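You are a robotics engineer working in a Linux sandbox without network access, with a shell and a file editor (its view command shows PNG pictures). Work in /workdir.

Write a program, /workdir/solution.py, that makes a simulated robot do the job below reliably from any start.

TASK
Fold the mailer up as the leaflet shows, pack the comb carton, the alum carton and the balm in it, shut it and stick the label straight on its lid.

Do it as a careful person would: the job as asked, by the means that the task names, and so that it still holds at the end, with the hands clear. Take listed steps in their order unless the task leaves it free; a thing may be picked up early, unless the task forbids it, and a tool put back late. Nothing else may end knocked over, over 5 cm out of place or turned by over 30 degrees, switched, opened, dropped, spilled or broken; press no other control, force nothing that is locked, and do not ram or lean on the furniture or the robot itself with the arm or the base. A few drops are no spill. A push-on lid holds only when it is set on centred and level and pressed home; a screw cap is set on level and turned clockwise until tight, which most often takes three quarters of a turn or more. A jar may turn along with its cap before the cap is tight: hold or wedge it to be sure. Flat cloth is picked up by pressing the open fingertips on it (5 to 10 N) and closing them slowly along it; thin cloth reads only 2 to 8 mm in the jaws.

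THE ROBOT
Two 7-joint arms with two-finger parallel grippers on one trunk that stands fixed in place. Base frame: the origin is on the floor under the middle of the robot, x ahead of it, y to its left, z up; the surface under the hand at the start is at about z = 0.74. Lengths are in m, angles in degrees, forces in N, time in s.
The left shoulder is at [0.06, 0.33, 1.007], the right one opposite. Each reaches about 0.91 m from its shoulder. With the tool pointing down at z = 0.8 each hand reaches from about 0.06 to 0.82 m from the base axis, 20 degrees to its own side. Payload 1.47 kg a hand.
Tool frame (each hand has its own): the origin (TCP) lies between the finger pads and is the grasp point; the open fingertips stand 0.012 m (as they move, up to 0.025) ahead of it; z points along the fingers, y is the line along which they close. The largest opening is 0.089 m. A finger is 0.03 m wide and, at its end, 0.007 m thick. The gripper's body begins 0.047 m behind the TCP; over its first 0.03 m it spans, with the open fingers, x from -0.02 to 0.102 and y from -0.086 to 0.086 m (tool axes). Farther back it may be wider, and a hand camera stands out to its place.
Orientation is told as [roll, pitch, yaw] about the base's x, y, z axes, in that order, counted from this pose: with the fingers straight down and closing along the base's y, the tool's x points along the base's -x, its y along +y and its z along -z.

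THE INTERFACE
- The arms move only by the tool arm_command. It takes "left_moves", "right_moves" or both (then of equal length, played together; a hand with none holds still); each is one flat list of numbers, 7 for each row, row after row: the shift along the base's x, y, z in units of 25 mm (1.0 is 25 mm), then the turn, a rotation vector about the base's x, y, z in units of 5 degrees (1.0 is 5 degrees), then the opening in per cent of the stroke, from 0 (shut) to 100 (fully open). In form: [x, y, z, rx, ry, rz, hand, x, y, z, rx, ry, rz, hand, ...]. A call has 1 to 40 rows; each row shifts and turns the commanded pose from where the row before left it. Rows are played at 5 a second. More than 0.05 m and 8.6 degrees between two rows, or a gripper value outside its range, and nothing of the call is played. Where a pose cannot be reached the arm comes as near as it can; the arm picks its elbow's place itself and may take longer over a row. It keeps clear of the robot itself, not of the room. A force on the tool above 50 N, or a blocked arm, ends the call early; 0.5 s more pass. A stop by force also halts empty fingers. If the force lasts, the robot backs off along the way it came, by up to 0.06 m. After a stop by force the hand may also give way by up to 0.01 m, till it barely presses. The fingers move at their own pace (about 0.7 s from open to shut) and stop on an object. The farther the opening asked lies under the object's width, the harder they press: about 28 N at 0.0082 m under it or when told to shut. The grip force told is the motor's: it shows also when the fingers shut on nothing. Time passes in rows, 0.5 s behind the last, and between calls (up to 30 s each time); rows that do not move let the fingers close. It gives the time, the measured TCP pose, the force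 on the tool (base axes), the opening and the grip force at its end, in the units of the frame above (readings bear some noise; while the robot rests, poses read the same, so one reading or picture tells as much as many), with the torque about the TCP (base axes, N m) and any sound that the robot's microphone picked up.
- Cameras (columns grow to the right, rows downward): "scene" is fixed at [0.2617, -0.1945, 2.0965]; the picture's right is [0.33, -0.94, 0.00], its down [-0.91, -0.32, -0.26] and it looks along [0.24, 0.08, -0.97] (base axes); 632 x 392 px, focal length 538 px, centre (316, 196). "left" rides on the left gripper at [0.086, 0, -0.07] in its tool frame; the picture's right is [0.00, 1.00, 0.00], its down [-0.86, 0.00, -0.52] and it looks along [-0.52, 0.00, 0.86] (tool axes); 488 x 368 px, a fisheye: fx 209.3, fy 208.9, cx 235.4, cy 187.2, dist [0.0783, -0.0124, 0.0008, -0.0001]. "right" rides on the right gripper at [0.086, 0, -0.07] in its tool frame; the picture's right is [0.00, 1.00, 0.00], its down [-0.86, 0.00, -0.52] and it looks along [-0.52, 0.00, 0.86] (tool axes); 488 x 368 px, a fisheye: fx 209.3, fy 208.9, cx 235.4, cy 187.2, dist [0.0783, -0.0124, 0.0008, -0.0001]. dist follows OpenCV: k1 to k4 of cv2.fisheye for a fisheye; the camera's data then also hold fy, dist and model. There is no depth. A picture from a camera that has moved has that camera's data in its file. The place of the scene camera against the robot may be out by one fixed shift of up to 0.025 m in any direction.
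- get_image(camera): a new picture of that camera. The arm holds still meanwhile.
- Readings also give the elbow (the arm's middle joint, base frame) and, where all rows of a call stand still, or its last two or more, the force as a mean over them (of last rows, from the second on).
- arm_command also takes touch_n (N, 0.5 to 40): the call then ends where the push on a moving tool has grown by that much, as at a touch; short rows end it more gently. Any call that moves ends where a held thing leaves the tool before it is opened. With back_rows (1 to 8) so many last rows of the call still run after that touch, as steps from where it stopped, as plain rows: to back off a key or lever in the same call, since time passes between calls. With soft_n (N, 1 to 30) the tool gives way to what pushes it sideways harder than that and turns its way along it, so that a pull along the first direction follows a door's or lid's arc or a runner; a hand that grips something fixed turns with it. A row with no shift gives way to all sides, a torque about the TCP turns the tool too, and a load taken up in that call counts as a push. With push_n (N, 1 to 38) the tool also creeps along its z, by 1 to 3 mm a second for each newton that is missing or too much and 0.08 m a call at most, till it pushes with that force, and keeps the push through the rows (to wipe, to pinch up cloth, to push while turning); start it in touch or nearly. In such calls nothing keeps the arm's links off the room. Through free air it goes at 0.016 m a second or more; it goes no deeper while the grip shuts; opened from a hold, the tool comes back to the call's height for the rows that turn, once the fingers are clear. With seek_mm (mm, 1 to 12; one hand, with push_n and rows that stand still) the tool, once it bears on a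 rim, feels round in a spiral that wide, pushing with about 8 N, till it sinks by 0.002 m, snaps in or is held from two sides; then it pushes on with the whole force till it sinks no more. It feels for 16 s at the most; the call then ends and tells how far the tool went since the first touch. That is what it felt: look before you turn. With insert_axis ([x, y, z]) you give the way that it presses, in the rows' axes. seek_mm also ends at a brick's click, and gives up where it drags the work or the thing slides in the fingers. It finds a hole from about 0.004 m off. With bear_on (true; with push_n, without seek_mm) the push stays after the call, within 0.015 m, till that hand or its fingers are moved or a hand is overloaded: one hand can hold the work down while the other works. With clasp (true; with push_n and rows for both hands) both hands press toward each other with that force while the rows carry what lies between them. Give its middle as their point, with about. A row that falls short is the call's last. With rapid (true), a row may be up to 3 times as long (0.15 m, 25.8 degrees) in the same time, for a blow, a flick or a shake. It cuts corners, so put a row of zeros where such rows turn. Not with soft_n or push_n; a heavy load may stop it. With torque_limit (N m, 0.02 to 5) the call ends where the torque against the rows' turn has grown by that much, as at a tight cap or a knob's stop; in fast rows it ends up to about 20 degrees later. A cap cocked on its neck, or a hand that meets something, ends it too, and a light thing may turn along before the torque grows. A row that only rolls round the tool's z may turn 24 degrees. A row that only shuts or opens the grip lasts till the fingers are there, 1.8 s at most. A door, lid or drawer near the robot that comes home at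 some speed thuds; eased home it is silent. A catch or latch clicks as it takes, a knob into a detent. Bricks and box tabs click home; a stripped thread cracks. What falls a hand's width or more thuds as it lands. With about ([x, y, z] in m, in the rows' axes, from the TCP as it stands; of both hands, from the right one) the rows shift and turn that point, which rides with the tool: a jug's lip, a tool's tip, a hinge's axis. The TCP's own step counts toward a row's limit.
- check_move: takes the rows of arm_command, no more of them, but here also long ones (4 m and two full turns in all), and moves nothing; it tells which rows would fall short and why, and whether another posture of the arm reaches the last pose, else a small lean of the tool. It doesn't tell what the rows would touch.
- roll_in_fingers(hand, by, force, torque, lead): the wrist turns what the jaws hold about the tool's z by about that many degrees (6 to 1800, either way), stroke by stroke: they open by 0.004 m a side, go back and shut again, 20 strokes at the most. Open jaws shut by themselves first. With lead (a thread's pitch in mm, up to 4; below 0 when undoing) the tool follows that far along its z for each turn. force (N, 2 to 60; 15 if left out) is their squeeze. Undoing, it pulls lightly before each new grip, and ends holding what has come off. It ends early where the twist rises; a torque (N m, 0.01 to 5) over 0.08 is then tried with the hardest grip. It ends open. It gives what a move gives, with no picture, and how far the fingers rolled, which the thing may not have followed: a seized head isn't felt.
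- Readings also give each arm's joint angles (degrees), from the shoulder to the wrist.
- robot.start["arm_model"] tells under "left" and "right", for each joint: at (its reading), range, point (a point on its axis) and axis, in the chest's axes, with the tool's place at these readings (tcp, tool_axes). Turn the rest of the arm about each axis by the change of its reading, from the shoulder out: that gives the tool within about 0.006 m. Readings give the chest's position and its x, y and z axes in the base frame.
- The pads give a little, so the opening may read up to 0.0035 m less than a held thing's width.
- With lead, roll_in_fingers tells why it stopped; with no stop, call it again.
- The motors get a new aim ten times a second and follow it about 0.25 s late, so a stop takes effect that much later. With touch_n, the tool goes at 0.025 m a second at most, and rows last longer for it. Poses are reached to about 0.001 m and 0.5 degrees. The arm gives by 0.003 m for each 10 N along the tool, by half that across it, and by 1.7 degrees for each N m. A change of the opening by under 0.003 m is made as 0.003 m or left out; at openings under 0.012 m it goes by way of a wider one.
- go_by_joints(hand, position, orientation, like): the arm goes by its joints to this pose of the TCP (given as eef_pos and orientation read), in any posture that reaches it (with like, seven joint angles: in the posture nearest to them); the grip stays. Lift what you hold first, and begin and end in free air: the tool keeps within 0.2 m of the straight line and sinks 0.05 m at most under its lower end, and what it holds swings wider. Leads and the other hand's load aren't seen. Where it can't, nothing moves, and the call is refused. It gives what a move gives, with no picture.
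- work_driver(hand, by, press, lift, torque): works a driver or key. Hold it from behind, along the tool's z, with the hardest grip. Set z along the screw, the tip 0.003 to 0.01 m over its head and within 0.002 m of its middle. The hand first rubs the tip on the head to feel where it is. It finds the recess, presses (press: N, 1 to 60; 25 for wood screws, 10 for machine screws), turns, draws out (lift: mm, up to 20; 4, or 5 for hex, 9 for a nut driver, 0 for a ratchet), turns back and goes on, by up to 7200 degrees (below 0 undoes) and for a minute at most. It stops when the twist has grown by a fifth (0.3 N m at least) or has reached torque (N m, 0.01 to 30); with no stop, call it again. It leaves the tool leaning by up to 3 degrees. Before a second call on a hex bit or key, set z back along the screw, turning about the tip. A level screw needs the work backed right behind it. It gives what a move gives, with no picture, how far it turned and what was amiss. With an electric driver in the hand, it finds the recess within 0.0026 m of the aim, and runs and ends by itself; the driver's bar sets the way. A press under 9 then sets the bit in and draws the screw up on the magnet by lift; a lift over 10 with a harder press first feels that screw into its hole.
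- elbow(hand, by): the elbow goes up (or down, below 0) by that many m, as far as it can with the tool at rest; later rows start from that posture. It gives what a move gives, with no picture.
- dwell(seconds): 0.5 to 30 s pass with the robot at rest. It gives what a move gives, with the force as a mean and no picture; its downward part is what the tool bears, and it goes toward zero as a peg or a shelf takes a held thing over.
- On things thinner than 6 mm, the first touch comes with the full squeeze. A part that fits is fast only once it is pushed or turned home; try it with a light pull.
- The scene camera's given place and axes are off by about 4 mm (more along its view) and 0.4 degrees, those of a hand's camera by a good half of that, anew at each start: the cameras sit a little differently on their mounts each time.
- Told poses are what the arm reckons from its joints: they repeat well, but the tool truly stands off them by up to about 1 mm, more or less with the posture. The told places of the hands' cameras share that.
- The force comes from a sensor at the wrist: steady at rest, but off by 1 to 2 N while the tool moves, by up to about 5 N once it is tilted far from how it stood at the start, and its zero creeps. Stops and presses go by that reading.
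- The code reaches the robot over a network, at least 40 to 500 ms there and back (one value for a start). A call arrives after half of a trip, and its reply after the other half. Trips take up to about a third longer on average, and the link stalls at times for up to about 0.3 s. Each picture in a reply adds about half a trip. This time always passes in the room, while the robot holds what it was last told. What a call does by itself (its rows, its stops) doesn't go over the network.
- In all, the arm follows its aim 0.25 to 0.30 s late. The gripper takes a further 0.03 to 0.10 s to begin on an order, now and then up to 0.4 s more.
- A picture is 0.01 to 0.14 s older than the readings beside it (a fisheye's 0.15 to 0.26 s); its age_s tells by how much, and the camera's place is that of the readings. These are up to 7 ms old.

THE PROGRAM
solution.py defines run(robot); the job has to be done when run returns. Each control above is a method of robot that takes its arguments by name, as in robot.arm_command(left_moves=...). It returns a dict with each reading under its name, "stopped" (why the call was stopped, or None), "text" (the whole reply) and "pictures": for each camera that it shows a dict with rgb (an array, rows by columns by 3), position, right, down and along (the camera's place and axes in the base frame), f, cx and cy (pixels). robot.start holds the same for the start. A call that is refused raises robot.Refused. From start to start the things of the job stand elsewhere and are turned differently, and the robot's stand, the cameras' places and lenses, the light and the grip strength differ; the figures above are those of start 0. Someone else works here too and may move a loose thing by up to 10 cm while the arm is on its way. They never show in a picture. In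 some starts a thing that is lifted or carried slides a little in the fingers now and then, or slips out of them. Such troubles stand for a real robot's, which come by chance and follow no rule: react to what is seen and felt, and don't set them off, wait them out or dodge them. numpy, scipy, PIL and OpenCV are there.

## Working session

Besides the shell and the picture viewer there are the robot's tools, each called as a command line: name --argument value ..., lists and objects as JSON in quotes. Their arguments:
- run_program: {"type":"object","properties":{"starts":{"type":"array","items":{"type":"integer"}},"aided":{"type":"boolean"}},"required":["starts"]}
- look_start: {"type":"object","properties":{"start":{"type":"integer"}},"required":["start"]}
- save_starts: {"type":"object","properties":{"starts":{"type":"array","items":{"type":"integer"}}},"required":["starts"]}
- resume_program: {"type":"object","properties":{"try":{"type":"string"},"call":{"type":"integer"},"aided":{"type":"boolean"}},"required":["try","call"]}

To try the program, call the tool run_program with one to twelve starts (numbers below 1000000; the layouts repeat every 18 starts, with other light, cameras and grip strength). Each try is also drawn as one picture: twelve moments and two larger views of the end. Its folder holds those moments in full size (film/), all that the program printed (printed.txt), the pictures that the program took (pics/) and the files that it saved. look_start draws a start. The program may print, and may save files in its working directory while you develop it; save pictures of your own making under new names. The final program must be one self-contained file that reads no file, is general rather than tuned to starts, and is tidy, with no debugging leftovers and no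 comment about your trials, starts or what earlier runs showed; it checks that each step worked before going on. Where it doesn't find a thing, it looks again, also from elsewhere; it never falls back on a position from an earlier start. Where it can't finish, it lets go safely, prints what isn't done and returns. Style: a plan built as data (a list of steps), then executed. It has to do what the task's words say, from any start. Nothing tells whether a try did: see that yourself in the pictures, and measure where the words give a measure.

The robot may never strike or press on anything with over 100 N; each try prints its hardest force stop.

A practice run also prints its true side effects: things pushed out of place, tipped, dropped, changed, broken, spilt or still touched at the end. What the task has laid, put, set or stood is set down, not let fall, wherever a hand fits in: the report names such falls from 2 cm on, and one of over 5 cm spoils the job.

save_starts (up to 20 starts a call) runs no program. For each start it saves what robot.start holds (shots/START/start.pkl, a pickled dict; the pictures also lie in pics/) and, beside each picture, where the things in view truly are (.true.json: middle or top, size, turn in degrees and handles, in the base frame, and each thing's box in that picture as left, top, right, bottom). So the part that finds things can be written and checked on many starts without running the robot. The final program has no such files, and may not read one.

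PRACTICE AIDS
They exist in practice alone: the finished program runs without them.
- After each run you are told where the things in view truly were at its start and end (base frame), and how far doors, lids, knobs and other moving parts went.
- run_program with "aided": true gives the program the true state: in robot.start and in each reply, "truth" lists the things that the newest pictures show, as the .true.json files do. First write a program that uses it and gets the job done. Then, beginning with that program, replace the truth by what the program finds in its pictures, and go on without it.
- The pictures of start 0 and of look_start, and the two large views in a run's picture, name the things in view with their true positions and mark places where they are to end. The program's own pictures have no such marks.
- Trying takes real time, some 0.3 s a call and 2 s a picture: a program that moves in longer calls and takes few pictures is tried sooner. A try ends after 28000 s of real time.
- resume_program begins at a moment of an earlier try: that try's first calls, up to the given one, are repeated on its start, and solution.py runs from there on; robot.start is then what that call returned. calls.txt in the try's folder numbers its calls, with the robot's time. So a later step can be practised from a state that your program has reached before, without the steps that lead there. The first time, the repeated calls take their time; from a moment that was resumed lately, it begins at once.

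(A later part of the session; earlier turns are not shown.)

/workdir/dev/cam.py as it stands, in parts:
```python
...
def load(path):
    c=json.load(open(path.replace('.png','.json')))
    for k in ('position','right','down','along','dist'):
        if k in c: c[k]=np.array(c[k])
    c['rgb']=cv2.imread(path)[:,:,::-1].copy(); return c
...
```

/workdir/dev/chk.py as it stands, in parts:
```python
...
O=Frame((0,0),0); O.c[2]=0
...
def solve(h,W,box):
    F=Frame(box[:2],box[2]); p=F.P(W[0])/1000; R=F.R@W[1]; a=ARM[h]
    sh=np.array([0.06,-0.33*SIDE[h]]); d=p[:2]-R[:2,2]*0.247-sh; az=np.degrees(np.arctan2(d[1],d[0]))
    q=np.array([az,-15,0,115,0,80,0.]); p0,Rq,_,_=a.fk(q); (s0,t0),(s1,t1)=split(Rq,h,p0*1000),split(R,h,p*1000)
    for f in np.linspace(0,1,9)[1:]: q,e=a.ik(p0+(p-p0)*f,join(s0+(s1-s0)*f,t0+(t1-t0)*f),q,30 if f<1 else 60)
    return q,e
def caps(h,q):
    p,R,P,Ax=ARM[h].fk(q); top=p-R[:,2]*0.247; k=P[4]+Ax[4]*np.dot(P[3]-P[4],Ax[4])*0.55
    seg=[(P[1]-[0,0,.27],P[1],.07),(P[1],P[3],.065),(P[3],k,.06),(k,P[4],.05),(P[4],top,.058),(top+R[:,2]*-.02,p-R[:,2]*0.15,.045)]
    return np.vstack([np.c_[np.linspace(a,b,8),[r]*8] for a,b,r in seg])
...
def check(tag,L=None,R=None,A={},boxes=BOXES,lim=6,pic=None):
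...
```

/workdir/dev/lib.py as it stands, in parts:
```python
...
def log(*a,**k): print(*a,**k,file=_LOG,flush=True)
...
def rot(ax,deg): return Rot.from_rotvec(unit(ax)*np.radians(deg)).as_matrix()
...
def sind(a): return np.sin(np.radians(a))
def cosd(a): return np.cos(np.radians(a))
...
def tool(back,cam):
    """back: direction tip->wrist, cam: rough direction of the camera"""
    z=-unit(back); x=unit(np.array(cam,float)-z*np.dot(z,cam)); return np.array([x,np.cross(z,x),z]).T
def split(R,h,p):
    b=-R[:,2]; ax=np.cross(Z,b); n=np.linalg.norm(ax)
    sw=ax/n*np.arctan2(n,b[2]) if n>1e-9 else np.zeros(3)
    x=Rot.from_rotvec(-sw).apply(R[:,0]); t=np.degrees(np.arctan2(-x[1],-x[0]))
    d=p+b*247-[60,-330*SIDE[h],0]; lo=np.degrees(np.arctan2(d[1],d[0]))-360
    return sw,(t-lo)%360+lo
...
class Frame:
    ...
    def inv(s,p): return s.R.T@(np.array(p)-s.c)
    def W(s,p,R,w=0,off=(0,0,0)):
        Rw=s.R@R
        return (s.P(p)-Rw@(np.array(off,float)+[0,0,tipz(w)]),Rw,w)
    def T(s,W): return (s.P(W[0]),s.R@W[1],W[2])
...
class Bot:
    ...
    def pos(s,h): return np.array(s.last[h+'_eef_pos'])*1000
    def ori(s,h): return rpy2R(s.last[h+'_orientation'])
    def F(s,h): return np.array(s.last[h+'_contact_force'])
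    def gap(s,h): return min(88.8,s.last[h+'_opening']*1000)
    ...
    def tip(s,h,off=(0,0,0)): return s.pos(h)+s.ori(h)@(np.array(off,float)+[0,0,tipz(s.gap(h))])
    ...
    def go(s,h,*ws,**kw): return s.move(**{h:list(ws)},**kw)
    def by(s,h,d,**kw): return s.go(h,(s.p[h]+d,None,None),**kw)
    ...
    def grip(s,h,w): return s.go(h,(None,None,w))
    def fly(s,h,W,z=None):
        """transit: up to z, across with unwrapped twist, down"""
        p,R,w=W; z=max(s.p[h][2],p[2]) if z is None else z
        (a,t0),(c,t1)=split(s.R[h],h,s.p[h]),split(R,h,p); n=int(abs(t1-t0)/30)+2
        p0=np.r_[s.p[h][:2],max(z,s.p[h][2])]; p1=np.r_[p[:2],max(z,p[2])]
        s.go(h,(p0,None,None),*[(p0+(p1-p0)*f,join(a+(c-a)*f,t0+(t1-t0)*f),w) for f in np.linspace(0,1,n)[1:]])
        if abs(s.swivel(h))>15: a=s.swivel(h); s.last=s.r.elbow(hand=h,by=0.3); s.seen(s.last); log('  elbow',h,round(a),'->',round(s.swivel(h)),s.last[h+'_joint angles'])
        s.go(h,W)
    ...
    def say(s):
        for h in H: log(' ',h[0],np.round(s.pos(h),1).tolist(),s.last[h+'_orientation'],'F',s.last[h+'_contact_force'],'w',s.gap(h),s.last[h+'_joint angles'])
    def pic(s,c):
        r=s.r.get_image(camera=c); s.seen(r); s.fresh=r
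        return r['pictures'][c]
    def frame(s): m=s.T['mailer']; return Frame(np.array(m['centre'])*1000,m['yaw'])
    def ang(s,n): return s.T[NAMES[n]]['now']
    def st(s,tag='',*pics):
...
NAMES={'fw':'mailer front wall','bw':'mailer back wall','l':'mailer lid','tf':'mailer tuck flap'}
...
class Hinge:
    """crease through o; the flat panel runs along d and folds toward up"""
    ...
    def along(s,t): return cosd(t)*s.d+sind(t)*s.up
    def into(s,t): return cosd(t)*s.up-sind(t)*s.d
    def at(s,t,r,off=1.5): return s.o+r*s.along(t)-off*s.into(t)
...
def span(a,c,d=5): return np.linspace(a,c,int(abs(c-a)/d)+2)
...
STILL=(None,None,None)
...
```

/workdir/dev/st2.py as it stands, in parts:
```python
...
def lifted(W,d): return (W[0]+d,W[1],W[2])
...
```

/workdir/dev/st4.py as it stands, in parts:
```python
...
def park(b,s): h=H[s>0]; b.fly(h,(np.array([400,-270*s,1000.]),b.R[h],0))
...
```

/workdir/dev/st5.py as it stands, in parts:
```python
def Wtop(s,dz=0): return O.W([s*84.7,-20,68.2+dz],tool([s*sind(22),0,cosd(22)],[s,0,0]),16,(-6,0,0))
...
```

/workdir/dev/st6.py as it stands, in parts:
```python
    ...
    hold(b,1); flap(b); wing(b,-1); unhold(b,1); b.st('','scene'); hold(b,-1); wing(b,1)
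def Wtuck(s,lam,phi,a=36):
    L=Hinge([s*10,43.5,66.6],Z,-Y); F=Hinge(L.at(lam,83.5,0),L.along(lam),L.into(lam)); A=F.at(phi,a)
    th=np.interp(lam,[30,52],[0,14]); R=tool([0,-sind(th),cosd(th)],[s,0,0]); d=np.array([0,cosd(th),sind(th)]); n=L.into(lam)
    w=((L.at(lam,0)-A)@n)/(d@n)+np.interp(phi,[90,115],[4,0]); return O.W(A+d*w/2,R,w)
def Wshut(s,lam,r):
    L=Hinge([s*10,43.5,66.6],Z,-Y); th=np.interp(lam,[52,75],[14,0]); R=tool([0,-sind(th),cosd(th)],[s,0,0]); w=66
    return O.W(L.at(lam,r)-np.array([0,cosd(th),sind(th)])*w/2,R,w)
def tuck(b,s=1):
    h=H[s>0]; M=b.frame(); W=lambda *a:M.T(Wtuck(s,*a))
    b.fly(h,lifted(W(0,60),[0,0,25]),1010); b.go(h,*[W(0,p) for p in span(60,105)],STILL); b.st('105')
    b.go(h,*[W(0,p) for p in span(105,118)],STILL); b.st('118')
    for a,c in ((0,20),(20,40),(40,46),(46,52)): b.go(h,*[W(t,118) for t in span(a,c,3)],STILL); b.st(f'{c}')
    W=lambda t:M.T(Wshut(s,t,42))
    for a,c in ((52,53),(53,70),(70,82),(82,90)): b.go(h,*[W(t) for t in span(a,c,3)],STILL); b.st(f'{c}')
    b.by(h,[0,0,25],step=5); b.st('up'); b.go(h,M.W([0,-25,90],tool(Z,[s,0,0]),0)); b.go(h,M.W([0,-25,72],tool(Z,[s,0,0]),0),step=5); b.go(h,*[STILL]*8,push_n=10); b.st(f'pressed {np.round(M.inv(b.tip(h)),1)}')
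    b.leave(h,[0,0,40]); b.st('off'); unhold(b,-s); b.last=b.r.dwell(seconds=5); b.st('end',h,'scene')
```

```bash
cd /workdir/dev; python - <<'E'
s=open('st6.py').read()
s+='''
def probe(b,h):
    M=b.frame(); w=b.gap(h); R=b.ori(h); y=np.sign((M.R.T@R)[1,1])
    A,B=[M.inv(b.tip(h,(0,k*y*w/2,0))) for k in (-1,1)]; lam,phi=b.ang('l'),b.ang('tf')
    L=Hinge([0,43.5,66.6],Z,-Y); F=Hinge(L.at(lam,83.5,0),L.along(lam),L.into(lam))
    log(f'   w={w:.1f}/{b.w[h]:.1f} err',np.round(M.R.T@(b.pos(h)-b.p[h]),1),'A gap',round((F.at(phi,0)-A)@F.into(phi),1),'B gap',round((L.at(lam,0)-B)@L.into(lam),1),lam,phi,b.last[h+'_gripper_force'],np.round(M.inv(np.array(b.T[NAMES['tf']]['pivot'])*1000)-F.o,1))
def tuck2(b,s=1):
    h=H[s>0]; M=b.frame(); W=lambda *a:M.T(Wtuck(s,*a))
    b.fly(h,lifted(W(0,60),[0,0,25]),1010); b.go(h,*[W(0,p) for p in span(60,105)],STILL); b.st('105'); probe(b,h)
    b.go(h,*[W(0,p) for p in span(105,118)],STILL); b.st('118'); probe(b,h)
    for a,c in ((0,20),(20,40),(40,46),(46,52),(52,57)): b.go(h,*[W(t,118) for t in span(a,c,3)],STILL); b.st(f'{c}'); probe(b,h)
    b.pic(h); b.pic(H[s<0])
'''
open('st6.py','w').write(s)
E
./mk 347 tuck2
```

```text
(no output)
```

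resume_program --try "036_start17" --call 347 --aided true

```text
start 17: the program ran to its end; ended at 658 s after 11 calls; force stops 0; side effects: order box lid is still touched; order box flap is still touched; order box left side is still touched; order box left roll is still touched; picture: runs/038_start17/film.png
truly, at the start (base frame, m): mailer middle [0.523, 0.006, 0.741], turned -84.0 degrees; comb carton middle [0.725, 0.213, 0.748], turned 43.0 degrees; mailer inside top [0.527, 0.006, 0.743], turned -84.0 degrees; alum carton middle [0.626, 0.296, 0.748], turned 26.0 degrees; balm middle [0.421, 0.208, 0.748], turned -79.0 degrees; label middle [0.534, -0.373, 0.815], turned -97.0 degrees; mailer left inner wall middle [0.505, 0.192, 0.741], turned to -0.0 degrees (shut 90.0, open 0.0); mailer left wall top middle [0.508, 0.157, 0.741], turned to -0.0 degrees (shut 90.0, open 0.0); mailer left outer wall middle [0.512, 0.121, 0.741], turned to -0.0 degrees (shut 90.0, open 0.0); mailer left front ear middle [0.44, 0.097, 0.741], turned to -0.0 degrees (shut 90.0, open 0.0); mailer left back ear middle [0.587, 0.112, 0.741], turned to 0.0 degrees (shut 90.0, open 0.0); mailer right front ear middle [0.459, -0.1, 0.741], turned to -0.0 degrees (shut 90.0, open 0.0); mailer front wall middle [0.448, -0.002, 0.741], turned to 0.0 degrees (shut 90.0, open 0.0); mailer left lid wing middle [0.662, 0.116, 0.741], turned to 0.0 degrees (shut 90.0, open 0.0); mailer right outer wall middle [0.535, -0.109, 0.741], turned to -0.0 degrees (shut 90.0, open 0.0); mailer right wall top middle [0.539, -0.145, 0.741], turned to -0.0 degrees (shut 90.0, open 0.0)
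truly, at the end (base frame, m): mailer middle [0.467, 0.005, 0.741], turned -93.0 degrees; comb carton middle [0.456, 0.004, 0.751], turned 89.0 degrees; balm middle [0.466, -0.022, 0.766], turned 6.0 degrees; label middle [0.534, -0.373, 0.815], turned -97.0 degrees; mailer tuck flap middle [0.439, 0.007, 0.835], turned to 114.9 degrees (shut 90.0, open 0.0); mailer lid middle [0.478, 0.004, 0.834], turned to 47.0 degrees (shut 90.0, open 0.0); mailer left wall top middle [0.472, 0.084, 0.807], turned to 85.2 degrees (shut 90.0, open 0.0); mailer left lid wing middle [0.468, 0.072, 0.817], turned to 101.4 degrees (shut 90.0, open 0.0); mailer left outer wall middle [0.472, 0.088, 0.774], turned to 90.3 degrees (shut 90.0, open 0.0); mailer left front ear middle [0.447, 0.086, 0.772], turned to 89.8 degrees (shut 90.0, open 0.0); mailer left inner wall middle [0.472, 0.081, 0.775], turned to 94.1 degrees (shut 90.0, open 0.0); mailer right lid wing middle [0.46, -0.062, 0.817], turned to 101.6 degrees (shut 90.0, open 0.0); mailer front wall middle [0.423, 0.007, 0.774], turned to 89.6 degrees (shut 90.0, open 0.0); mailer right wall top middle [0.462, -0.075, 0.807], turned to 87.2 degrees (shut 90.0, open 0.0); mailer back wall middle [0.51, 0.002, 0.774], turned to 91.2 degrees (shut 90.0, open 0.0); mailer right inner wall middle [0.463, -0.071, 0.775], turned to 92.2 degrees (shut 90.0, open 0.0)
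truly, parts that move: mailer left inner wall turns from 90 (shut) to 0 (open) degrees: -0 at the start, -0 to 94.2 on the way, 94.1 at the end; mailer left wall top turns from 90 (shut) to 0 (open) degrees: -0 at the start, -0 to 85.2 on the way, 85.2 at the end; mailer left outer wall turns from 90 (shut) to 0 (open) degrees: -0 at the start, -0 to 90.4 on the way, 90.3 at the end; mailer left front ear turns from 90 (shut) to 0 (open) degrees: -0 at the start, -0 to 90 on the way, 89.8 at the end; mailer left back ear turns from 90 (shut) to 0 (open) degrees: 0 at the start, 0 to 0 on the way, 0 at the end; mailer right front ear turns from 90 (shut) to 0 (open) degrees: -0 at the start, -0 to -0 on the way, -0 at the end; mailer front wall turns from 90 (shut) to 0 (open) degrees: 0 at the start, 0 to 89.6 on the way, 89.6 at the end; mailer left lid wing turns from 90 (shut) to 0 (open) degrees: 0 at the start, 0 to 101.5 on the way, 101.4 at the end
```

```bash
cd /workdir; dev/last 1 200; d=$(ls -d runs/* | tail -1); ls $d/pics/*.png; python -c "
import cv2,glob,numpy as np
f=sorted(glob.glob('$d/pics/*t.png'))[-2:]
cv2.imwrite('/tmp/a.png',cv2.resize(np.hstack([cv2.imread(x) for x in f]),None,fx=1.3,fy=1.3,interpolation=cv2.INTER_CUBIC))"
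```

```text
/workdir/runs/038_start17
== tuck2 from call 347
105 467,5,741,-93,0 fw=90 bw=90 l=3 tf=100 lfe=90 llw=102 low=90 lwt=85 liw=94 rlw=102 rwt=87 riw=92 L[-1,-1,17]
   w=39.7/38.3 err [ 0.5 -1.3  0.3] A gap -0.9 B gap 5.0 3.0 100.5 0.0 [-0.1  0.9  0. ]
118 467,5,741,-93,0 tf=113 L[-1,-1,17] R[0,-1,3]
   w=34.4/34.0 err [ 0.5 -1.3  0.9] A gap -1.4 B gap 2.0 2.6 113.2 0.4 [ 0.9  1.4 -0. ]
20 467,5,741,-93,0 l=14 L[-1,-1,17]
   w=40.0/36.2 err [ 0.3 -0.5  1.9] A gap -0.9 B gap -3.3 14.5 112.6 0.1 [-0.  -2.6 -0.4]
40 467,5,741,-93,0 l=34 tf=115 L[-1,-1,18] R[1,-2,7]
   w=40.9/40.8 err [-0.1 -0.7  3.9] A gap 0.1 B gap -2.9 34.0 115.0 5.2 [ 0.3 -2.8 -0.8]
46 467,5,741,-93,0 l=40 L[-1,-1,18] R[2,-2,7]
   w=40.9/41.9 err [-0.4 -1.3  4.6] A gap 0.2 B gap -2.7 40.3 115.0 5.3 [-0.3 -2.5 -1.3]
52 467,5,741,-93,0 l=43 L[-1,-1,18] R[1,1,2]
   w=48.4/43.1 err [-0.3 -0.2  1.4] A gap 0.1 B gap -2.9 42.9 115.0 10.8 [-0.2 -2.7 -1.8]
57 467,5,741,-93,0 l=47 L[-1,-1,17] R[3,-2,7]
   w=48.7/46.5 err [-0.6 -1.4  4.3] A gap 0.2 B gap -2.8 46.9 114.9 4.0 [ 0.  -2.6 -1.7]
== end at call 358
runs/038_start17/pics/405_right.png
runs/038_start17/pics/415_right.png
runs/038_start17/pics/416_left.png
```

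View /tmp/a.png

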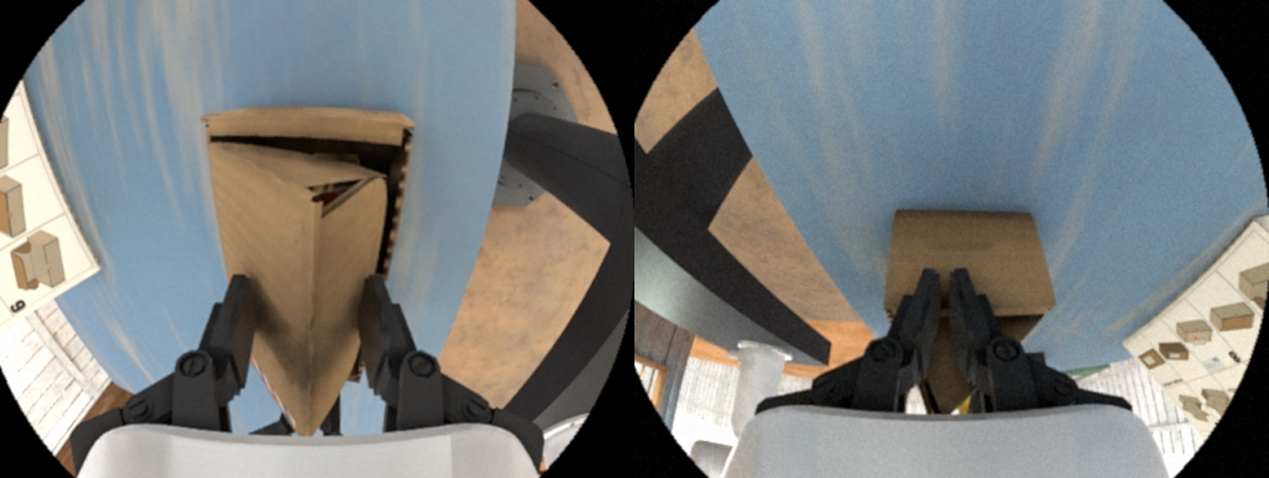

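```bash
cd /workdir/dev; python - <<'E'
s=open('st6.py').read()
a=s.index('def Wtuck'); b=s.index('def Wshut')
s=s[:a]+'''def Wtuck(s,lam,phi,w=40):
    L=Hinge([s*10,42,65.5],Z,-Y); F=Hinge(L.at(lam,83.5,0),L.along(lam),L.into(lam))
    th=np.interp(lam,[0,58],[-18,18]); R=tool([0,-sind(th),cosd(th)],[s,0,0]); d=np.array([0,cosd(th),sind(th)]); n=L.into(lam)
    a=min(40,((L.at(lam,0)-F.at(phi,0)-d*w)@n)/(F.along(phi)@n)) if phi>110 else 38
    return O.W(F.at(phi,a)+d*(w+np.interp(phi,[90,115],[8,0]))/2,R,w+np.interp(phi,[90,115],[8,0]))
'''+s[b:]
s=s.replace("L=Hinge([s*10,43.5,66.6],Z,-Y); th=np.interp(lam,[52,75],[14,0])","L=Hinge([s*10,42,65.5],Z,-Y); th=np.interp(lam,[60,80],[18,0])")
s=s.replace("span(105,118)],STILL); b.st('118')\n    for a,c in ((0,20),(20,40),(40,46),(46,52)): b.go(h,*[W(t,118) for t in span(a,c,3)],STILL); b.st(f'{c}')",
"span(105,116)],STILL); b.st('116'); probe(b,h)\n    for a,c in ((0,20),(20,40),(40,50),(50,59)): b.go(h,*[W(t,116) for t in span(a,c,3)],STILL); b.st(f'{c}'); probe(b,h)")
s=s.replace("((52,53),(53,70),(70,82),(82,90))","((60,61),(61,72),(72,82),(82,90))")
open('st6.py','w').write(s)
E
cat > s/t.py <<'E'
exec(open('/workdir/dev/chk.py').read())
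for f in ('st1','st2','st3','st4','st5','st6'): exec(open(f'/workdir/dev/{f}.py').read())
A=dict(fw=90,bw=91,lfe=90,rfe=90,lbe=90,rbe=90,low=90,row=90,lwt=90,rwt=90,liw=90,riw=90,llw=95,rlw=95)
B=[(460,0,-90),(450,130,-85)]
for l,p in ((0,66),(0,90),(0,109),(0,111),(0,116),(25,116),(45,116),(59,116)): W=Wtuck(1,l,p); check(f'{l},{p} w{W[2]:.0f} {np.round(W[0])}',Wtop(-1),W,{**A,'l':l,'tf':p},B,lim=5)
for l,p in ((60,106),(70,102),(90,90)): W=Wshut(1,l,42); check(f'{l},{p} {np.round(W[0])}',Wtop(-1),W,{**A,'l':l,'tf':p},B,lim=5)
E
./py s/t.py | sed 's/l{[^}]*}//'; ./mk 347 tuck
```

```text
0,66 w48 [ 10.  38. 180.]:  r{tf:(-0.5,tip+)} gap((72.1),bbox,pad+) | a125 | a125
0,90 w48 [ 10.  34. 165.]:  r{tf:(-0.4,tip+)} gap((72.2),bbox,pad+) | a119 | a119
0,109 w42 [ 10.  33. 154.]:  r{l:(2.6,tip-),tf:(-0.7,tip+)} gap((69.8),bbox,bbox) | a115 | a115
0,111 w41 [ 10.  32. 153.]:  r{l:(1.7,tip-),tf:(-0.8,tip+)} gap((69.1),bbox,bbox) | a114 | a114
0,116 w40 [ 10.  32. 149.]:  r{l:(0.6,tip-),tf:(-0.8,tip+)} gap((67.8),bbox,bbox) | a113 | a113
25,116 w40 [ 10.   3. 136.]:  r{l:(0.1,tip-),tf:(-0.4,tip+)} gap((39.7),bbox,bbox) | a88 | a88
45,116 w40 [ 10. -14. 120.]:  r{l:(-0.2,tip-),tf:(-0.0,tip+)} gap((32.5),bbox,bbox) | a82 | a70
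59,116 w40 [ 10. -22. 107.]:  r{l:(-0.3,tip-),tf:(0.2,tip+)} gap((29.9),bbox,bbox) | a82 | a63
60,106 [ 10. -31.  96.]:  r{l:(-0.4,tip-)} gap((32.3),bbox,bbox) | a81 | a63
70,102 [ 10. -33.  95.]:  r{l:(-0.4,tip-)} gap((29.8),bbox,bbox) | a80 | a64
90,90 [ 10. -33.  87.]:  r{l:(-0.5,tip-)} gap((29.8),bbox,bbox) | a77 | a72
```

resume_program --try "036_start17" --call 347 --aided true

```text
start 17: the program ran to its end; ended at 680 s after 22 calls; force stops 0; side effects: order box lid is still touched; picture: runs/039_start17/film.png
truly, at the start (base frame, m): mailer middle [0.523, 0.006, 0.741], turned -84.0 degrees; comb carton middle [0.725, 0.213, 0.748], turned 43.0 degrees; mailer inside top [0.527, 0.006, 0.743], turned -84.0 degrees; alum carton middle [0.626, 0.296, 0.748], turned 26.0 degrees; balm middle [0.421, 0.208, 0.748], turned -79.0 degrees; label middle [0.534, -0.373, 0.815], turned -97.0 degrees; mailer left inner wall middle [0.505, 0.192, 0.741], turned to -0.0 degrees (shut 90.0, open 0.0); mailer left wall top middle [0.508, 0.157, 0.741], turned to -0.0 degrees (shut 90.0, open 0.0); mailer left outer wall middle [0.512, 0.121, 0.741], turned to -0.0 degrees (shut 90.0, open 0.0); mailer left front ear middle [0.44, 0.097, 0.741], turned to -0.0 degrees (shut 90.0, open 0.0); mailer left back ear middle [0.587, 0.112, 0.741], turned to 0.0 degrees (shut 90.0, open 0.0); mailer right front ear middle [0.459, -0.1, 0.741], turned to -0.0 degrees (shut 90.0, open 0.0); mailer front wall middle [0.448, -0.002, 0.741], turned to 0.0 degrees (shut 90.0, open 0.0); mailer left lid wing middle [0.662, 0.116, 0.741], turned to 0.0 degrees (shut 90.0, open 0.0); mailer right outer wall middle [0.535, -0.109, 0.741], turned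 to -0.0 degrees (shut 90.0, open 0.0); mailer right wall top middle [0.539, -0.145, 0.741], turned to -0.0 degrees (shut 90.0, open 0.0)
truly, at the end (base frame, m): mailer middle [0.47, 0.005, 0.741], turned -92.0 degrees; balm middle [0.47, -0.022, 0.766], turned 8.0 degrees; label middle [0.534, -0.373, 0.815], turned -97.0 degrees; mailer tuck flap middle [0.413, 0.007, 0.836], turned to 51.0 degrees (shut 90.0, open 0.0); mailer lid middle [0.476, 0.005, 0.827], turned to 60.6 degrees (shut 90.0, open 0.0); mailer left lid wing middle [0.469, 0.072, 0.806], turned to 101.3 degrees (shut 90.0, open 0.0); mailer right lid wing middle [0.464, -0.062, 0.806], turned to 101.5 degrees (shut 90.0, open 0.0); mailer front wall middle [0.427, 0.006, 0.774], turned to 90.2 degrees (shut 90.0, open 0.0); mailer left wall top middle [0.473, 0.085, 0.807], turned to 85.5 degrees (shut 90.0, open 0.0); mailer right wall top middle [0.468, -0.075, 0.807], turned to 87.2 degrees (shut 90.0, open 0.0); mailer back wall middle [0.513, 0.003, 0.774], turned to 90.6 degrees (shut 90.0, open 0.0); mailer right inner wall middle [0.468, -0.072, 0.775], turned to 92.2 degrees (shut 90.0, open 0.0); mailer left outer wall middle [0.473, 0.088, 0.774], turned to 89.6 degrees (shut 90.0, open 0.0); mailer right outer wall middle [0.468, -0.079, 0.774], turned to 89.6 degrees (shut 90.0, open 0.0); label feeder middle [0.594, -0.38, 0.777], turned -97.0 degrees
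truly, parts that move: mailer left inner wall turns from 90 (shut) to 0 (open) degrees: -0 at the start, -0 to 94.2 on the way, 93.8 at the end; mailer left wall top turns from 90 (shut) to 0 (open) degrees: -0 at the start, -0 to 85.5 on the way, 85.5 at the end; mailer left outer wall turns from 90 (shut) to 0 (open) degrees: -0 at the start, -0 to 90.4 on the way, 89.6 at the end; mailer left front ear turns from 90 (shut) to 0 (open) degrees: -0 at the start, -0 to 90 on the way, 89.3 at the end; mailer left back ear turns from 90 (shut) to 0 (open) degrees: 0 at the start, 0 to 0 on the way, 0 at the end; mailer right front ear turns from 90 (shut) to 0 (open) degrees: -0 at the start, -0 to -0 on the way, -0 at the end; mailer front wall turns from 90 (shut) to 0 (open) degrees: 0 at the start, 0 to 90.2 on the way, 90.2 at the end; mailer left lid wing turns from 90 (shut) to 0 (open) degrees: 0 at the start, 0 to 101.5 on the way, 101.3 at the end
```

```bash
cd /workdir; dev/last 1 200
```

```text
/workdir/runs/039_start17
== tuck from call 347
105 467,5,741,-93,0 fw=90 bw=89 l=2 tf=101 lfe=90 llw=102 low=90 lwt=85 liw=94 rlw=102 rwt=87 riw=92 L[-1,-1,17]
116 467,5,741,-93,0 l=4 tf=111 L[-1,-1,17] R[-2,-1,3]
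   w=39.7/40.0 err [-1.3 -1.8  0.8] A gap -1.7 B gap 0.4 4.0 111.4 0.9 [-0.   1.4  0.1]
20 467,5,741,-93,0 bw=91 l=17 tf=113 L[-1,-1,18] R[0,1,3]
   w=40.9/40.0 err [-1.   0.2  2.2] A gap -0.3 B gap -3.0 17.2 112.9 2.4 [ 0.2 -2.8 -0.4]
40 467,5,741,-93,0 l=36 tf=111 L[0,-1,18] R[0,1,4]
   w=41.5/40.0 err [-1.4 -0.8  2.9] A gap 0.0 B gap -3.1 36.1 111.3 3.9 [ 0.4 -2.3 -1.1]
50 467,5,741,-93,0 l=47 L[0,-1,18] R[1,-2,5]
   w=41.2/40.0 err [-1.6 -1.4  2.6] A gap 0.3 B gap -3.0 46.6 110.8 3.2 [ 0.  -2.9 -1. ]
59 467,5,741,-93,0  L[-1,-1,17] R[3,-2,13]
   w=42.8/40.0 err [-2.4  0.5  7.6] A gap 0.0 B gap -3.0 47.8 111.2 6.1 [ 0.1 -2.7 -1.7]
61 467,5,741,-93,0 l=57 tf=87 L[-1,-1,17] R[0,0,3]
72 467,5,741,-93,0 l=69 tf=65 L[-1,-1,17] R[0,-1,4]
82 467,5,741,-93,0 l=78 L[-1,-1,17] R[1,0,4]
90 467,5,741,-93,0 l=84 tf=57 L[-1,-1,17] R[1,1,6]
up 467,5,741,-93,0 l=58 L[-1,-1,17]
pressed [ -0.3 -26.1  72. ] 470,5,741,-92,0 l=86 tf=41 L[-2,1,18] R[3,-4,10]
off 470,5,741,-92,0 l=61 tf=51 L[-2,1,18]
end 470,5,741,-92,0 row=90
== end at call 369
```

```bash
cd /workdir/dev; sed -i 's/def Wtuck(s,lam,phi,w=40)/def Wtuck(s,lam,phi,w=36)/; s/span(105,116)/span(105,124)/; s/W(t,116)/W(t,124)/; s/np.interp(phi,\[90,115\],\[8,0\])/np.interp(phi,[90,122],[12,0])/g' st6.py; ./mk 347 tuck
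```

```text
(no output)
```

resume_program --try "036_start17" --call 347 --aided true

```text
start 17: the program ran to its end; ended at 679 s after 22 calls; force stops 0; side effects: none; picture: runs/040_start17/film.png
truly, at the start (base frame, m): mailer middle [0.523, 0.006, 0.741], turned -84.0 degrees; comb carton middle [0.725, 0.213, 0.748], turned 43.0 degrees; mailer inside top [0.527, 0.006, 0.743], turned -84.0 degrees; alum carton middle [0.626, 0.296, 0.748], turned 26.0 degrees; balm middle [0.421, 0.208, 0.748], turned -79.0 degrees; label middle [0.534, -0.373, 0.815], turned -97.0 degrees; mailer left inner wall middle [0.505, 0.192, 0.741], turned to -0.0 degrees (shut 90.0, open 0.0); mailer left wall top middle [0.508, 0.157, 0.741], turned to -0.0 degrees (shut 90.0, open 0.0); mailer left outer wall middle [0.512, 0.121, 0.741], turned to -0.0 degrees (shut 90.0, open 0.0); mailer left front ear middle [0.44, 0.097, 0.741], turned to -0.0 degrees (shut 90.0, open 0.0); mailer left back ear middle [0.587, 0.112, 0.741], turned to 0.0 degrees (shut 90.0, open 0.0); mailer right front ear middle [0.459, -0.1, 0.741], turned to -0.0 degrees (shut 90.0, open 0.0); mailer front wall middle [0.448, -0.002, 0.741], turned to 0.0 degrees (shut 90.0, open 0.0); mailer left lid wing middle [0.662, 0.116, 0.741], turned to 0.0 degrees (shut 90.0, open 0.0); mailer right outer wall middle [0.535, -0.109, 0.741], turned to -0.0 degrees (shut 90.0, open 0.0); mailer right wall top middle [0.539, -0.145, 0.741], turned to -0.0 degrees (shut 90.0, open 0.0)
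truly, at the end (base frame, m): mailer middle [0.467, 0.005, 0.741], turned -93.0 degrees; balm middle [0.467, -0.022, 0.766], turned 6.0 degrees; label middle [0.534, -0.373, 0.815], turned -97.0 degrees; mailer lid middle [0.468, 0.005, 0.805], turned to 91.5 degrees (shut 90.0, open 0.0); mailer tuck flap middle [0.427, 0.007, 0.774], turned to 88.1 degrees (shut 90.0, open 0.0); mailer front wall middle [0.424, 0.007, 0.774], turned to 89.2 degrees (shut 90.0, open 0.0); mailer left wall top middle [0.472, 0.085, 0.807], turned to 85.3 degrees (shut 90.0, open 0.0); mailer right wall top middle [0.463, -0.075, 0.807], turned to 87.2 degrees (shut 90.0, open 0.0); mailer left lid wing middle [0.474, 0.072, 0.782], turned to 101.4 degrees (shut 90.0, open 0.0); mailer right lid wing middle [0.466, -0.063, 0.782], turned to 101.6 degrees (shut 90.0, open 0.0); mailer back wall middle [0.51, 0.002, 0.774], turned to 91.1 degrees (shut 90.0, open 0.0); mailer left inner wall middle [0.472, 0.081, 0.775], turned to 94.0 degrees (shut 90.0, open 0.0); mailer right inner wall middle [0.463, -0.072, 0.775], turned to 92.2 degrees (shut 90.0, open 0.0); mailer left outer wall middle [0.472, 0.088, 0.774], turned to 89.6 degrees (shut 90.0, open 0.0); mailer right outer wall middle [0.463, -0.079, 0.774], turned to 89.6 degrees (shut 90.0, open 0.0); label feeder middle [0.594, -0.38, 0.777], turned -97.0 degrees
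truly, parts that move: mailer left inner wall turns from 90 (shut) to 0 (open) degrees: -0 at the start, -0 to 94.2 on the way, 94 at the end; mailer left wall top turns from 90 (shut) to 0 (open) degrees: -0 at the start, -0 to 85.3 on the way, 85.3 at the end; mailer left outer wall turns from 90 (shut) to 0 (open) degrees: -0 at the start, -0 to 90.4 on the way, 89.6 at the end; mailer left front ear turns from 90 (shut) to 0 (open) degrees: -0 at the start, -0 to 90 on the way, 89.3 at the end; mailer left back ear turns from 90 (shut) to 0 (open) degrees: 0 at the start, 0 to 0 on the way, 0 at the end; mailer right front ear turns from 90 (shut) to 0 (open) degrees: -0 at the start, -0 to -0 on the way, -0 at the end; mailer front wall turns from 90 (shut) to 0 (open) degrees: 0 at the start, 0 to 89.6 on the way, 89.2 at the end; mailer left lid wing turns from 90 (shut) to 0 (open) degrees: 0 at the start, 0 to 101.5 on the way, 101.4 at the end
```

```bash
cd /workdir; dev/last 1 200
```

```text
/workdir/runs/040_start17
== tuck from call 347
105 467,5,741,-93,0 fw=90 bw=90 l=2 tf=102 lfe=90 llw=102 low=90 lwt=85 liw=94 rlw=102 rwt=87 riw=92 L[-1,-1,17]
116 467,5,741,-93,0 l=4 tf=115 L[-1,-1,17] R[1,-2,7]
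   w=36.9/36.0 err [-0.9 -1.6  3.8] A gap -1.7 B gap 1.1 4.0 115.0 3.5 [-0.   1.4  0.1]
20 467,5,741,-93,0 l=19 L[-1,-1,18] R[2,-2,8]
   w=37.5/36.0 err [-1.3 -1.1  4.2] A gap -1.1 B gap -1.7 18.9 115.0 5.0 [ 0.2 -1.4 -0.6]
40 467,5,741,-93,0 l=36 L[-1,-1,17] R[3,-4,9]
   w=38.4/36.0 err [-1.5 -0.8  4.5] A gap -0.7 B gap -1.4 36.4 115.0 5.9 [ 0.4 -0.9 -0.8]
50 467,5,741,-93,0 l=46 L[-1,-1,17] R[2,-3,8]
   w=37.5/36.0 err [-2.1 -1.1  4.4] A gap -0.9 B gap -1.4 46.4 115.0 5.0 [-0.1 -0.1 -0.2]
59 467,5,741,-93,0 l=57 L[-1,-1,17] R[0,-3,6]
   w=37.5/36.0 err [-2.5 -1.7  2.8] A gap -0.8 B gap -1.3 56.9 114.3 2.9 [ 0.4  0.4 -0.2]
61 467,5,741,-93,0 tf=109 L[-1,-1,17] R[2,0,5]
72 467,5,741,-93,0 l=68 tf=106 L[-1,-1,17] R[1,0,4]
82 467,5,741,-93,0 l=80 tf=99 L[-1,-1,17] R[1,0,3]
90 467,5,741,-93,0 l=88 tf=92 L[-1,-1,17] R[0,-1,3]
up 467,5,741,-93,0  L[-1,-1,17]
pressed [ -1.  -25.8  64.2] 467,5,741,-93,0 l=92 tf=88 L[-2,0,17] R[3,-4,10]
off 467,5,741,-93,0  L[-2,-1,18]
end 467,5,741,-93,0 row=90
== end at call 369
```

```bash
cd /workdir/dev; cat > s/t.py <<'E'
exec(open('/workdir/dev/chk.py').read())
import json
for k in range(18):
    T={t['name']:t for f in ('scene','left','right') for t in [v for v in json.load(open(f'/workdir/shots/{k}/pics/000_{f}.true.json')).values() if isinstance(v,list)][0]}
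    g=lambda n:([round(x*1000) for x in T[n]['centre'][:2]]+[int(T[n]['yaw'])]) if n in T else None
    s=f"{k} M{g('mailer')} L{g('label')} c{g('comb carton')} a{g('alum carton')} b{g('balm')}".replace(', ',',')
    if 'label' in T:
        c=g('label')
        for cam in (-1,1):
            W=O.W([27,-17,75],tool([cosd(25),0,sind(25)],[0,cam,0]),10); q,e=solve('right',W,c); C=caps('right',q)
            s+=f' |{e*1000:.0f} j4={q[3]:.0f} j5={q[4]:.0f} j7={q[6]:.0f}'
    print(s)
E
./py s/t.py
```

```text
0 M[483,-81,-95] L[636,-384,-57] c[646,135,-134] a[547,182,24] b[675,326,46] |52 j4=14 j5=3 j7=142 |52 j4=14 j5=2 j7=-38
1 M[295,-35,-93] L[409,-372,-55] c[376,337,20] a[269,235,170] b[443,192,48] |0 j4=95 j5=24 j7=106 |0 j4=95 j5=22 j7=-71
2 M[313,187,-109] L[392,-269,-78] c[529,499,80] a[324,444,-94] b[474,331,-174] |0 j4=130 j5=43 j7=112 |0 j4=130 j5=44 j7=-70
3 M[441,86,113] L[348,-236,-127] c[573,385,21] a[269,343,99] b[262,252,41] |20 j4=179 j5=87 j7=108 |23 j4=179 j5=82 j7=-71
4 M[455,28,172] L[482,-306,-127] c[410,239,85] a[527,183,-76] b[337,201,48] |0 j4=153 j5=86 j7=112 |0 j4=153 j5=87 j7=-68
5 M[469,35,113] L[317,-242,-68] c[416,348,124] a[304,282,130] b[281,175,-12] |0 j4=139 j5=37 j7=107 |0 j4=139 j5=39 j7=-74
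6 M[312,-38,-110] L[284,-361,-81] c[552,299,-99] a[346,379,-59] b[348,265,-23] |0 j4=137 j5=27 j7=104 |0 j4=136 j5=28 j7=-78
7 M[399,-21,-120] L[398,-358,-97] c[628,251,45] a[356,330,1] b[336,213,-115] |0 j4=133 j5=45 j7=112 |0 j4=133 j5=47 j7=-70
8 M[319,104,-110] L[326,-299,-97] c[580,261,-121] a[398,350,32] b[326,436,-137] |0 j4=152 j5=45 j7=107 |0 j4=151 j5=47 j7=-75
9 M[326,43,-115] L[419,-225,-103] c[576,381,127] a[448,342,-93] b[363,447,51] |0 j4=151 j5=69 j7=111 |0 j4=151 j5=71 j7=-69
10 M[411,50,-124] L[437,-317,-96] c[536,317,127] a[423,285,172] b[515,425,-69] |0 j4=132 j5=52 j7=114 |0 j4=132 j5=53 j7=-67
11 M[451,84,-123] L[548,-282,-63] c[667,305,-42] a[350,235,-125] b[452,289,87] |0 j4=75 j5=41 j7=123 |0 j4=76 j5=36 j7=-54
12 M[350,31,-83] L[335,-263,-84] c[465,235,22] a[432,398,-84] b[323,382,-111] |0 j4=145 j5=44 j7=108 |0 j4=145 j5=45 j7=-74
13 M[323,-3,-81] L[398,-394,-54] c[577,231,171] a[445,254,113] b[413,345,-167] |0 j4=93 j5=22 j7=104 |0 j4=93 j5=19 j7=-73
14 M[419,6,-116] L[599,-350,-69] c[643,121,-43] a[391,208,127] b[518,317,-102] |0 j4=50 j5=43 j7=131 |0 j4=51 j5=35 j7=-46
15 M[506,-65,-126] L[572,-361,-52] c[653,337,171] a[570,245,-67] b[426,185,145] |16 j4=17 j5=6 j7=137 |16 j4=18 j5=3 j7=-43
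16 M[336,134,-108] L[324,-238,-73] c[608,346,3] a[421,385,163] b[367,495,44] |0 j4=142 j5=40 j7=108 |0 j4=141 j5=42 j7=-74
17 M[523,6,-84] L[534,-373,-97] c[725,213,43] a[626,296,26] b[421,208,-79] |0 j4=108 j5=52 j7=122 |0 j4=108 j5=52 j7=-58
```

```bash
cd /workdir/dev; cat > st7.py <<'E'
def Rlab(tilt,psi=0): return rot(Z,-psi)@tool([cosd(tilt),0,sind(tilt)],-Y)
def label1(b):
    h='right'; park(b,-1); b.pic('scene'); t=b.T['label']; L=Frame(np.array(t['centre'])*1000,t['yaw']); log(t)
    b.fly(h,L.W([110,-18,130],Rlab(60),22),950); b.go(h,L.W([60,-18,82],Rlab(20),22)); b.st('near',h); b.say()
    b.go(h,L.W([48,-18,77],Rlab(20),22),L.W([25,-18,75],Rlab(20),22),step=10); b.st('in',h); b.grip(h,0); b.held[h]=True; b.st(f'grip {b.gap(h)}',h); log(b.T['label'])
    b.by(h,L.R@[0,-15,5],step=3); b.st('pull1',h); log(b.T['label'],b.F(h))
    b.by(h,L.R@[0,-25,10],step=5); b.st('pull2',h); log(b.T['label'],b.F(h))
    b.by(h,L.R@[0,0,40]); b.st('up',h,'scene'); log(b.T['label'])
    M=b.frame(); b.fly(h,M.W([44,-18,130],Rlab(25),0),900); b.fly('left',M.W([-30,-20,190],tool([-.5,0,.86],-Y),0)); b.st('over',h,'left'); log(b.T['label'])
E
./mk 369 label1
```

```text
(no output)
```

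resume_program --try "040_start17" --call 369 --aided true

```text
start 17: the program ran to its end; ended at 727 s after 27 calls; force stops 0; side effects: order label is still touched; picture: runs/041_start17/film.png
truly, at the start (base frame, m): mailer middle [0.523, 0.006, 0.741], turned -84.0 degrees; comb carton middle [0.725, 0.213, 0.748], turned 43.0 degrees; mailer inside top [0.527, 0.006, 0.743], turned -84.0 degrees; alum carton middle [0.626, 0.296, 0.748], turned 26.0 degrees; balm middle [0.421, 0.208, 0.748], turned -79.0 degrees; label middle [0.534, -0.373, 0.815], turned -97.0 degrees; mailer left inner wall middle [0.505, 0.192, 0.741], turned to -0.0 degrees (shut 90.0, open 0.0); mailer left wall top middle [0.508, 0.157, 0.741], turned to -0.0 degrees (shut 90.0, open 0.0); mailer left outer wall middle [0.512, 0.121, 0.741], turned to -0.0 degrees (shut 90.0, open 0.0); mailer left front ear middle [0.44, 0.097, 0.741], turned to -0.0 degrees (shut 90.0, open 0.0); mailer left back ear middle [0.587, 0.112, 0.741], turned to 0.0 degrees (shut 90.0, open 0.0); mailer right front ear middle [0.459, -0.1, 0.741], turned to -0.0 degrees (shut 90.0, open 0.0); mailer front wall middle [0.448, -0.002, 0.741], turned to 0.0 degrees (shut 90.0, open 0.0); mailer left lid wing middle [0.662, 0.116, 0.741], turned to 0.0 degrees (shut 90.0, open 0.0); mailer right outer wall middle [0.535, -0.109, 0.741], turned to -0.0 degrees (shut 90.0, open 0.0); mailer right wall top middle [0.539, -0.145, 0.741], turned to -0.0 degrees (shut 90.0, open 0.0)
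truly, at the end (base frame, m): mailer middle [0.467, 0.005, 0.741], turned -93.0 degrees; label middle [0.466, -0.017, 0.857], turned -93.0 degrees; mailer right wall top middle [0.463, -0.075, 0.807], turned to 87.2 degrees (shut 90.0, open 0.0); mailer right lid wing middle [0.466, -0.063, 0.782], turned to 101.6 degrees (shut 90.0, open 0.0); mailer lid middle [0.468, 0.005, 0.805], turned to 91.5 degrees (shut 90.0, open 0.0); mailer right inner wall middle [0.463, -0.072, 0.775], turned to 92.2 degrees (shut 90.0, open 0.0); mailer right front ear middle [0.438, -0.074, 0.773], turned to 89.3 degrees (shut 90.0, open 0.0); mailer right outer wall middle [0.463, -0.079, 0.774], turned to 89.6 degrees (shut 90.0, open 0.0); mailer tuck flap middle [0.427, 0.007, 0.774], turned to 88.1 degrees (shut 90.0, open 0.0); mailer front wall middle [0.424, 0.007, 0.774], turned to 89.2 degrees (shut 90.0, open 0.0); mailer back wall middle [0.51, 0.002, 0.774], turned to 91.1 degrees (shut 90.0, open 0.0); mailer left wall top middle [0.472, 0.085, 0.807], turned to 85.3 degrees (shut 90.0, open 0.0); mailer left inner wall middle [0.472, 0.081, 0.775], turned to 94.0 degrees (shut 90.0, open 0.0); mailer left outer wall middle [0.472, 0.088, 0.774], turned to 89.6 degrees (shut 90.0, open 0.0); label feeder middle [0.594, -0.38, 0.777], turned -97.0 degrees
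truly, parts that move: mailer left inner wall turns from 90 (shut) to 0 (open) degrees: -0 at the start, -0 to 94.2 on the way, 94 at the end; mailer left wall top turns from 90 (shut) to 0 (open) degrees: -0 at the start, -0 to 85.3 on the way, 85.3 at the end; mailer left outer wall turns from 90 (shut) to 0 (open) degrees: -0 at the start, -0 to 90.4 on the way, 89.6 at the end; mailer left front ear turns from 90 (shut) to 0 (open) degrees: -0 at the start, -0 to 90 on the way, 89.3 at the end; mailer left back ear turns from 90 (shut) to 0 (open) degrees: 0 at the start, 0 to 0 on the way, 0 at the end; mailer right front ear turns from 90 (shut) to 0 (open) degrees: -0 at the start, -0 to 89.3 on the way, 89.3 at the end; mailer front wall turns from 90 (shut) to 0 (open) degrees: 0 at the start, 0 to 89.6 on the way, 89.2 at the end; mailer left lid wing turns from 90 (shut) to 0 (open) degrees: 0 at the start, 0 to 101.5 on the way, 101.4 at the end
```

```bash
cd /workdir; dev/last 1 240; cat > dev/sheet <<'E'
#!/usr/bin/env python
import cv2,glob,numpy as np,sys
n=int(sys.argv[1]); cols=int(sys.argv[2]); pat=sys.argv[3] if len(sys.argv)>3 else '*t'; sc=float(sys.argv[4]) if len(sys.argv)>4 else 1
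d=sorted(glob.glob('/workdir/runs/*'))[-1]; f=sorted(glob.glob(f'{d}/pics/{pat}.png'))[-n:]; print([x.split('/')[-1] for x in f])
I=[cv2.resize(cv2.imread(x),(int(488*sc),int(368*sc)),interpolation=cv2.INTER_CUBIC) for x in f]; I+=[I[0]*0]*(-len(I)%cols)
cv2.imwrite('/tmp/a.png',np.vstack([np.hstack(I[i:i+cols]) for i in range(0,len(I),cols)]))
E
chmod +x dev/sheet; dev/sheet 8 3 '*t' 0.9
```

```text
/workdir/runs/041_start17
== label1 from call 369
{'name': 'label', 'centre': [0.534, -0.373, 0.815], 'size': [0.076, 0.044, 0.0], 'yaw': -97.0, 'tilt': 0, 'foot_top_z': [0.815, 0.816]}
near 467,5,741,-93,0 fw=89 bw=91 l=92 tf=88 lfe=89 llw=101 low=90 lwt=85 liw=94 rlw=102 row=90 rwt=87 riw=92 R[3,1,2] er20
  l [400.0, 269.6, 1000.2] [-0.2, -21.9, -90.8] F [-0.4, -0.4, -0.2] w 0.0 [1.3, -25.5, -4.2, 137.9, 21.3, 70.4, 78.9]
  r [506.8, -453.5, 831.0] [70.1, 0.1, -6.8] F [1.3, -2.9, 1.7] w 22.0 [-15.2, 45.8, -31.8, 99.3, 65.7, 107.9, 114.1]
in None  R[3,2,2]
grip 0.3 None  R[2,0,9]
{'name': 'label', 'centre': [0.534, -0.372, 0.819], 'size': [0.076, 0.044, 0.0], 'yaw': -97.0, 'tilt': 0, 'foot_top_z': [0.815, 0.824]}
pull1 None  R[3,2,1]
{'name': 'label', 'centre': [0.519, -0.371, 0.82], 'size': [0.076, 0.044, 0.0], 'yaw': -97.0, 'tilt': 4, 'foot_top_z': [0.814, 0.825]} [ 2.2 -3.   1.4]
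pull2 None  R[3,2,2]
{'name': 'label', 'centre': [0.495, -0.371, 0.82], 'size': [0.076, 0.044, 0.0], 'yaw': -97.0, 'tilt': 25, 'foot_top_z': [0.805, 0.835]} [ 1.6 -3.1  1.5]
up None  R[3,1,1]
{'name': 'label', 'centre': [0.494, -0.37, 0.861], 'size': [0.076, 0.044, 0.0], 'yaw': -97.0, 'tilt': 24, 'foot_top_z': [0.845, 0.876]}
  elbow right -68 -> -67 [-71.7, 67.5, 83.6, 148.2, -8.8, 12.3, -169.0]
over 467,5,741,-93,0 rfe=89 R[3,2,1] er-68
{'name': 'label', 'centre': [0.466, -0.017, 0.857], 'size': [0.076, 0.044, 0.0], 'yaw': -93.0, 'tilt': 30, 'foot_top_z': [0.839, 0.876]}
== end at call 396
['436_right.png', '438_right.png', '440_right.png', '442_right.png', '444_right.png', '446_right.png', '455_right.png', '456_left.png']
```

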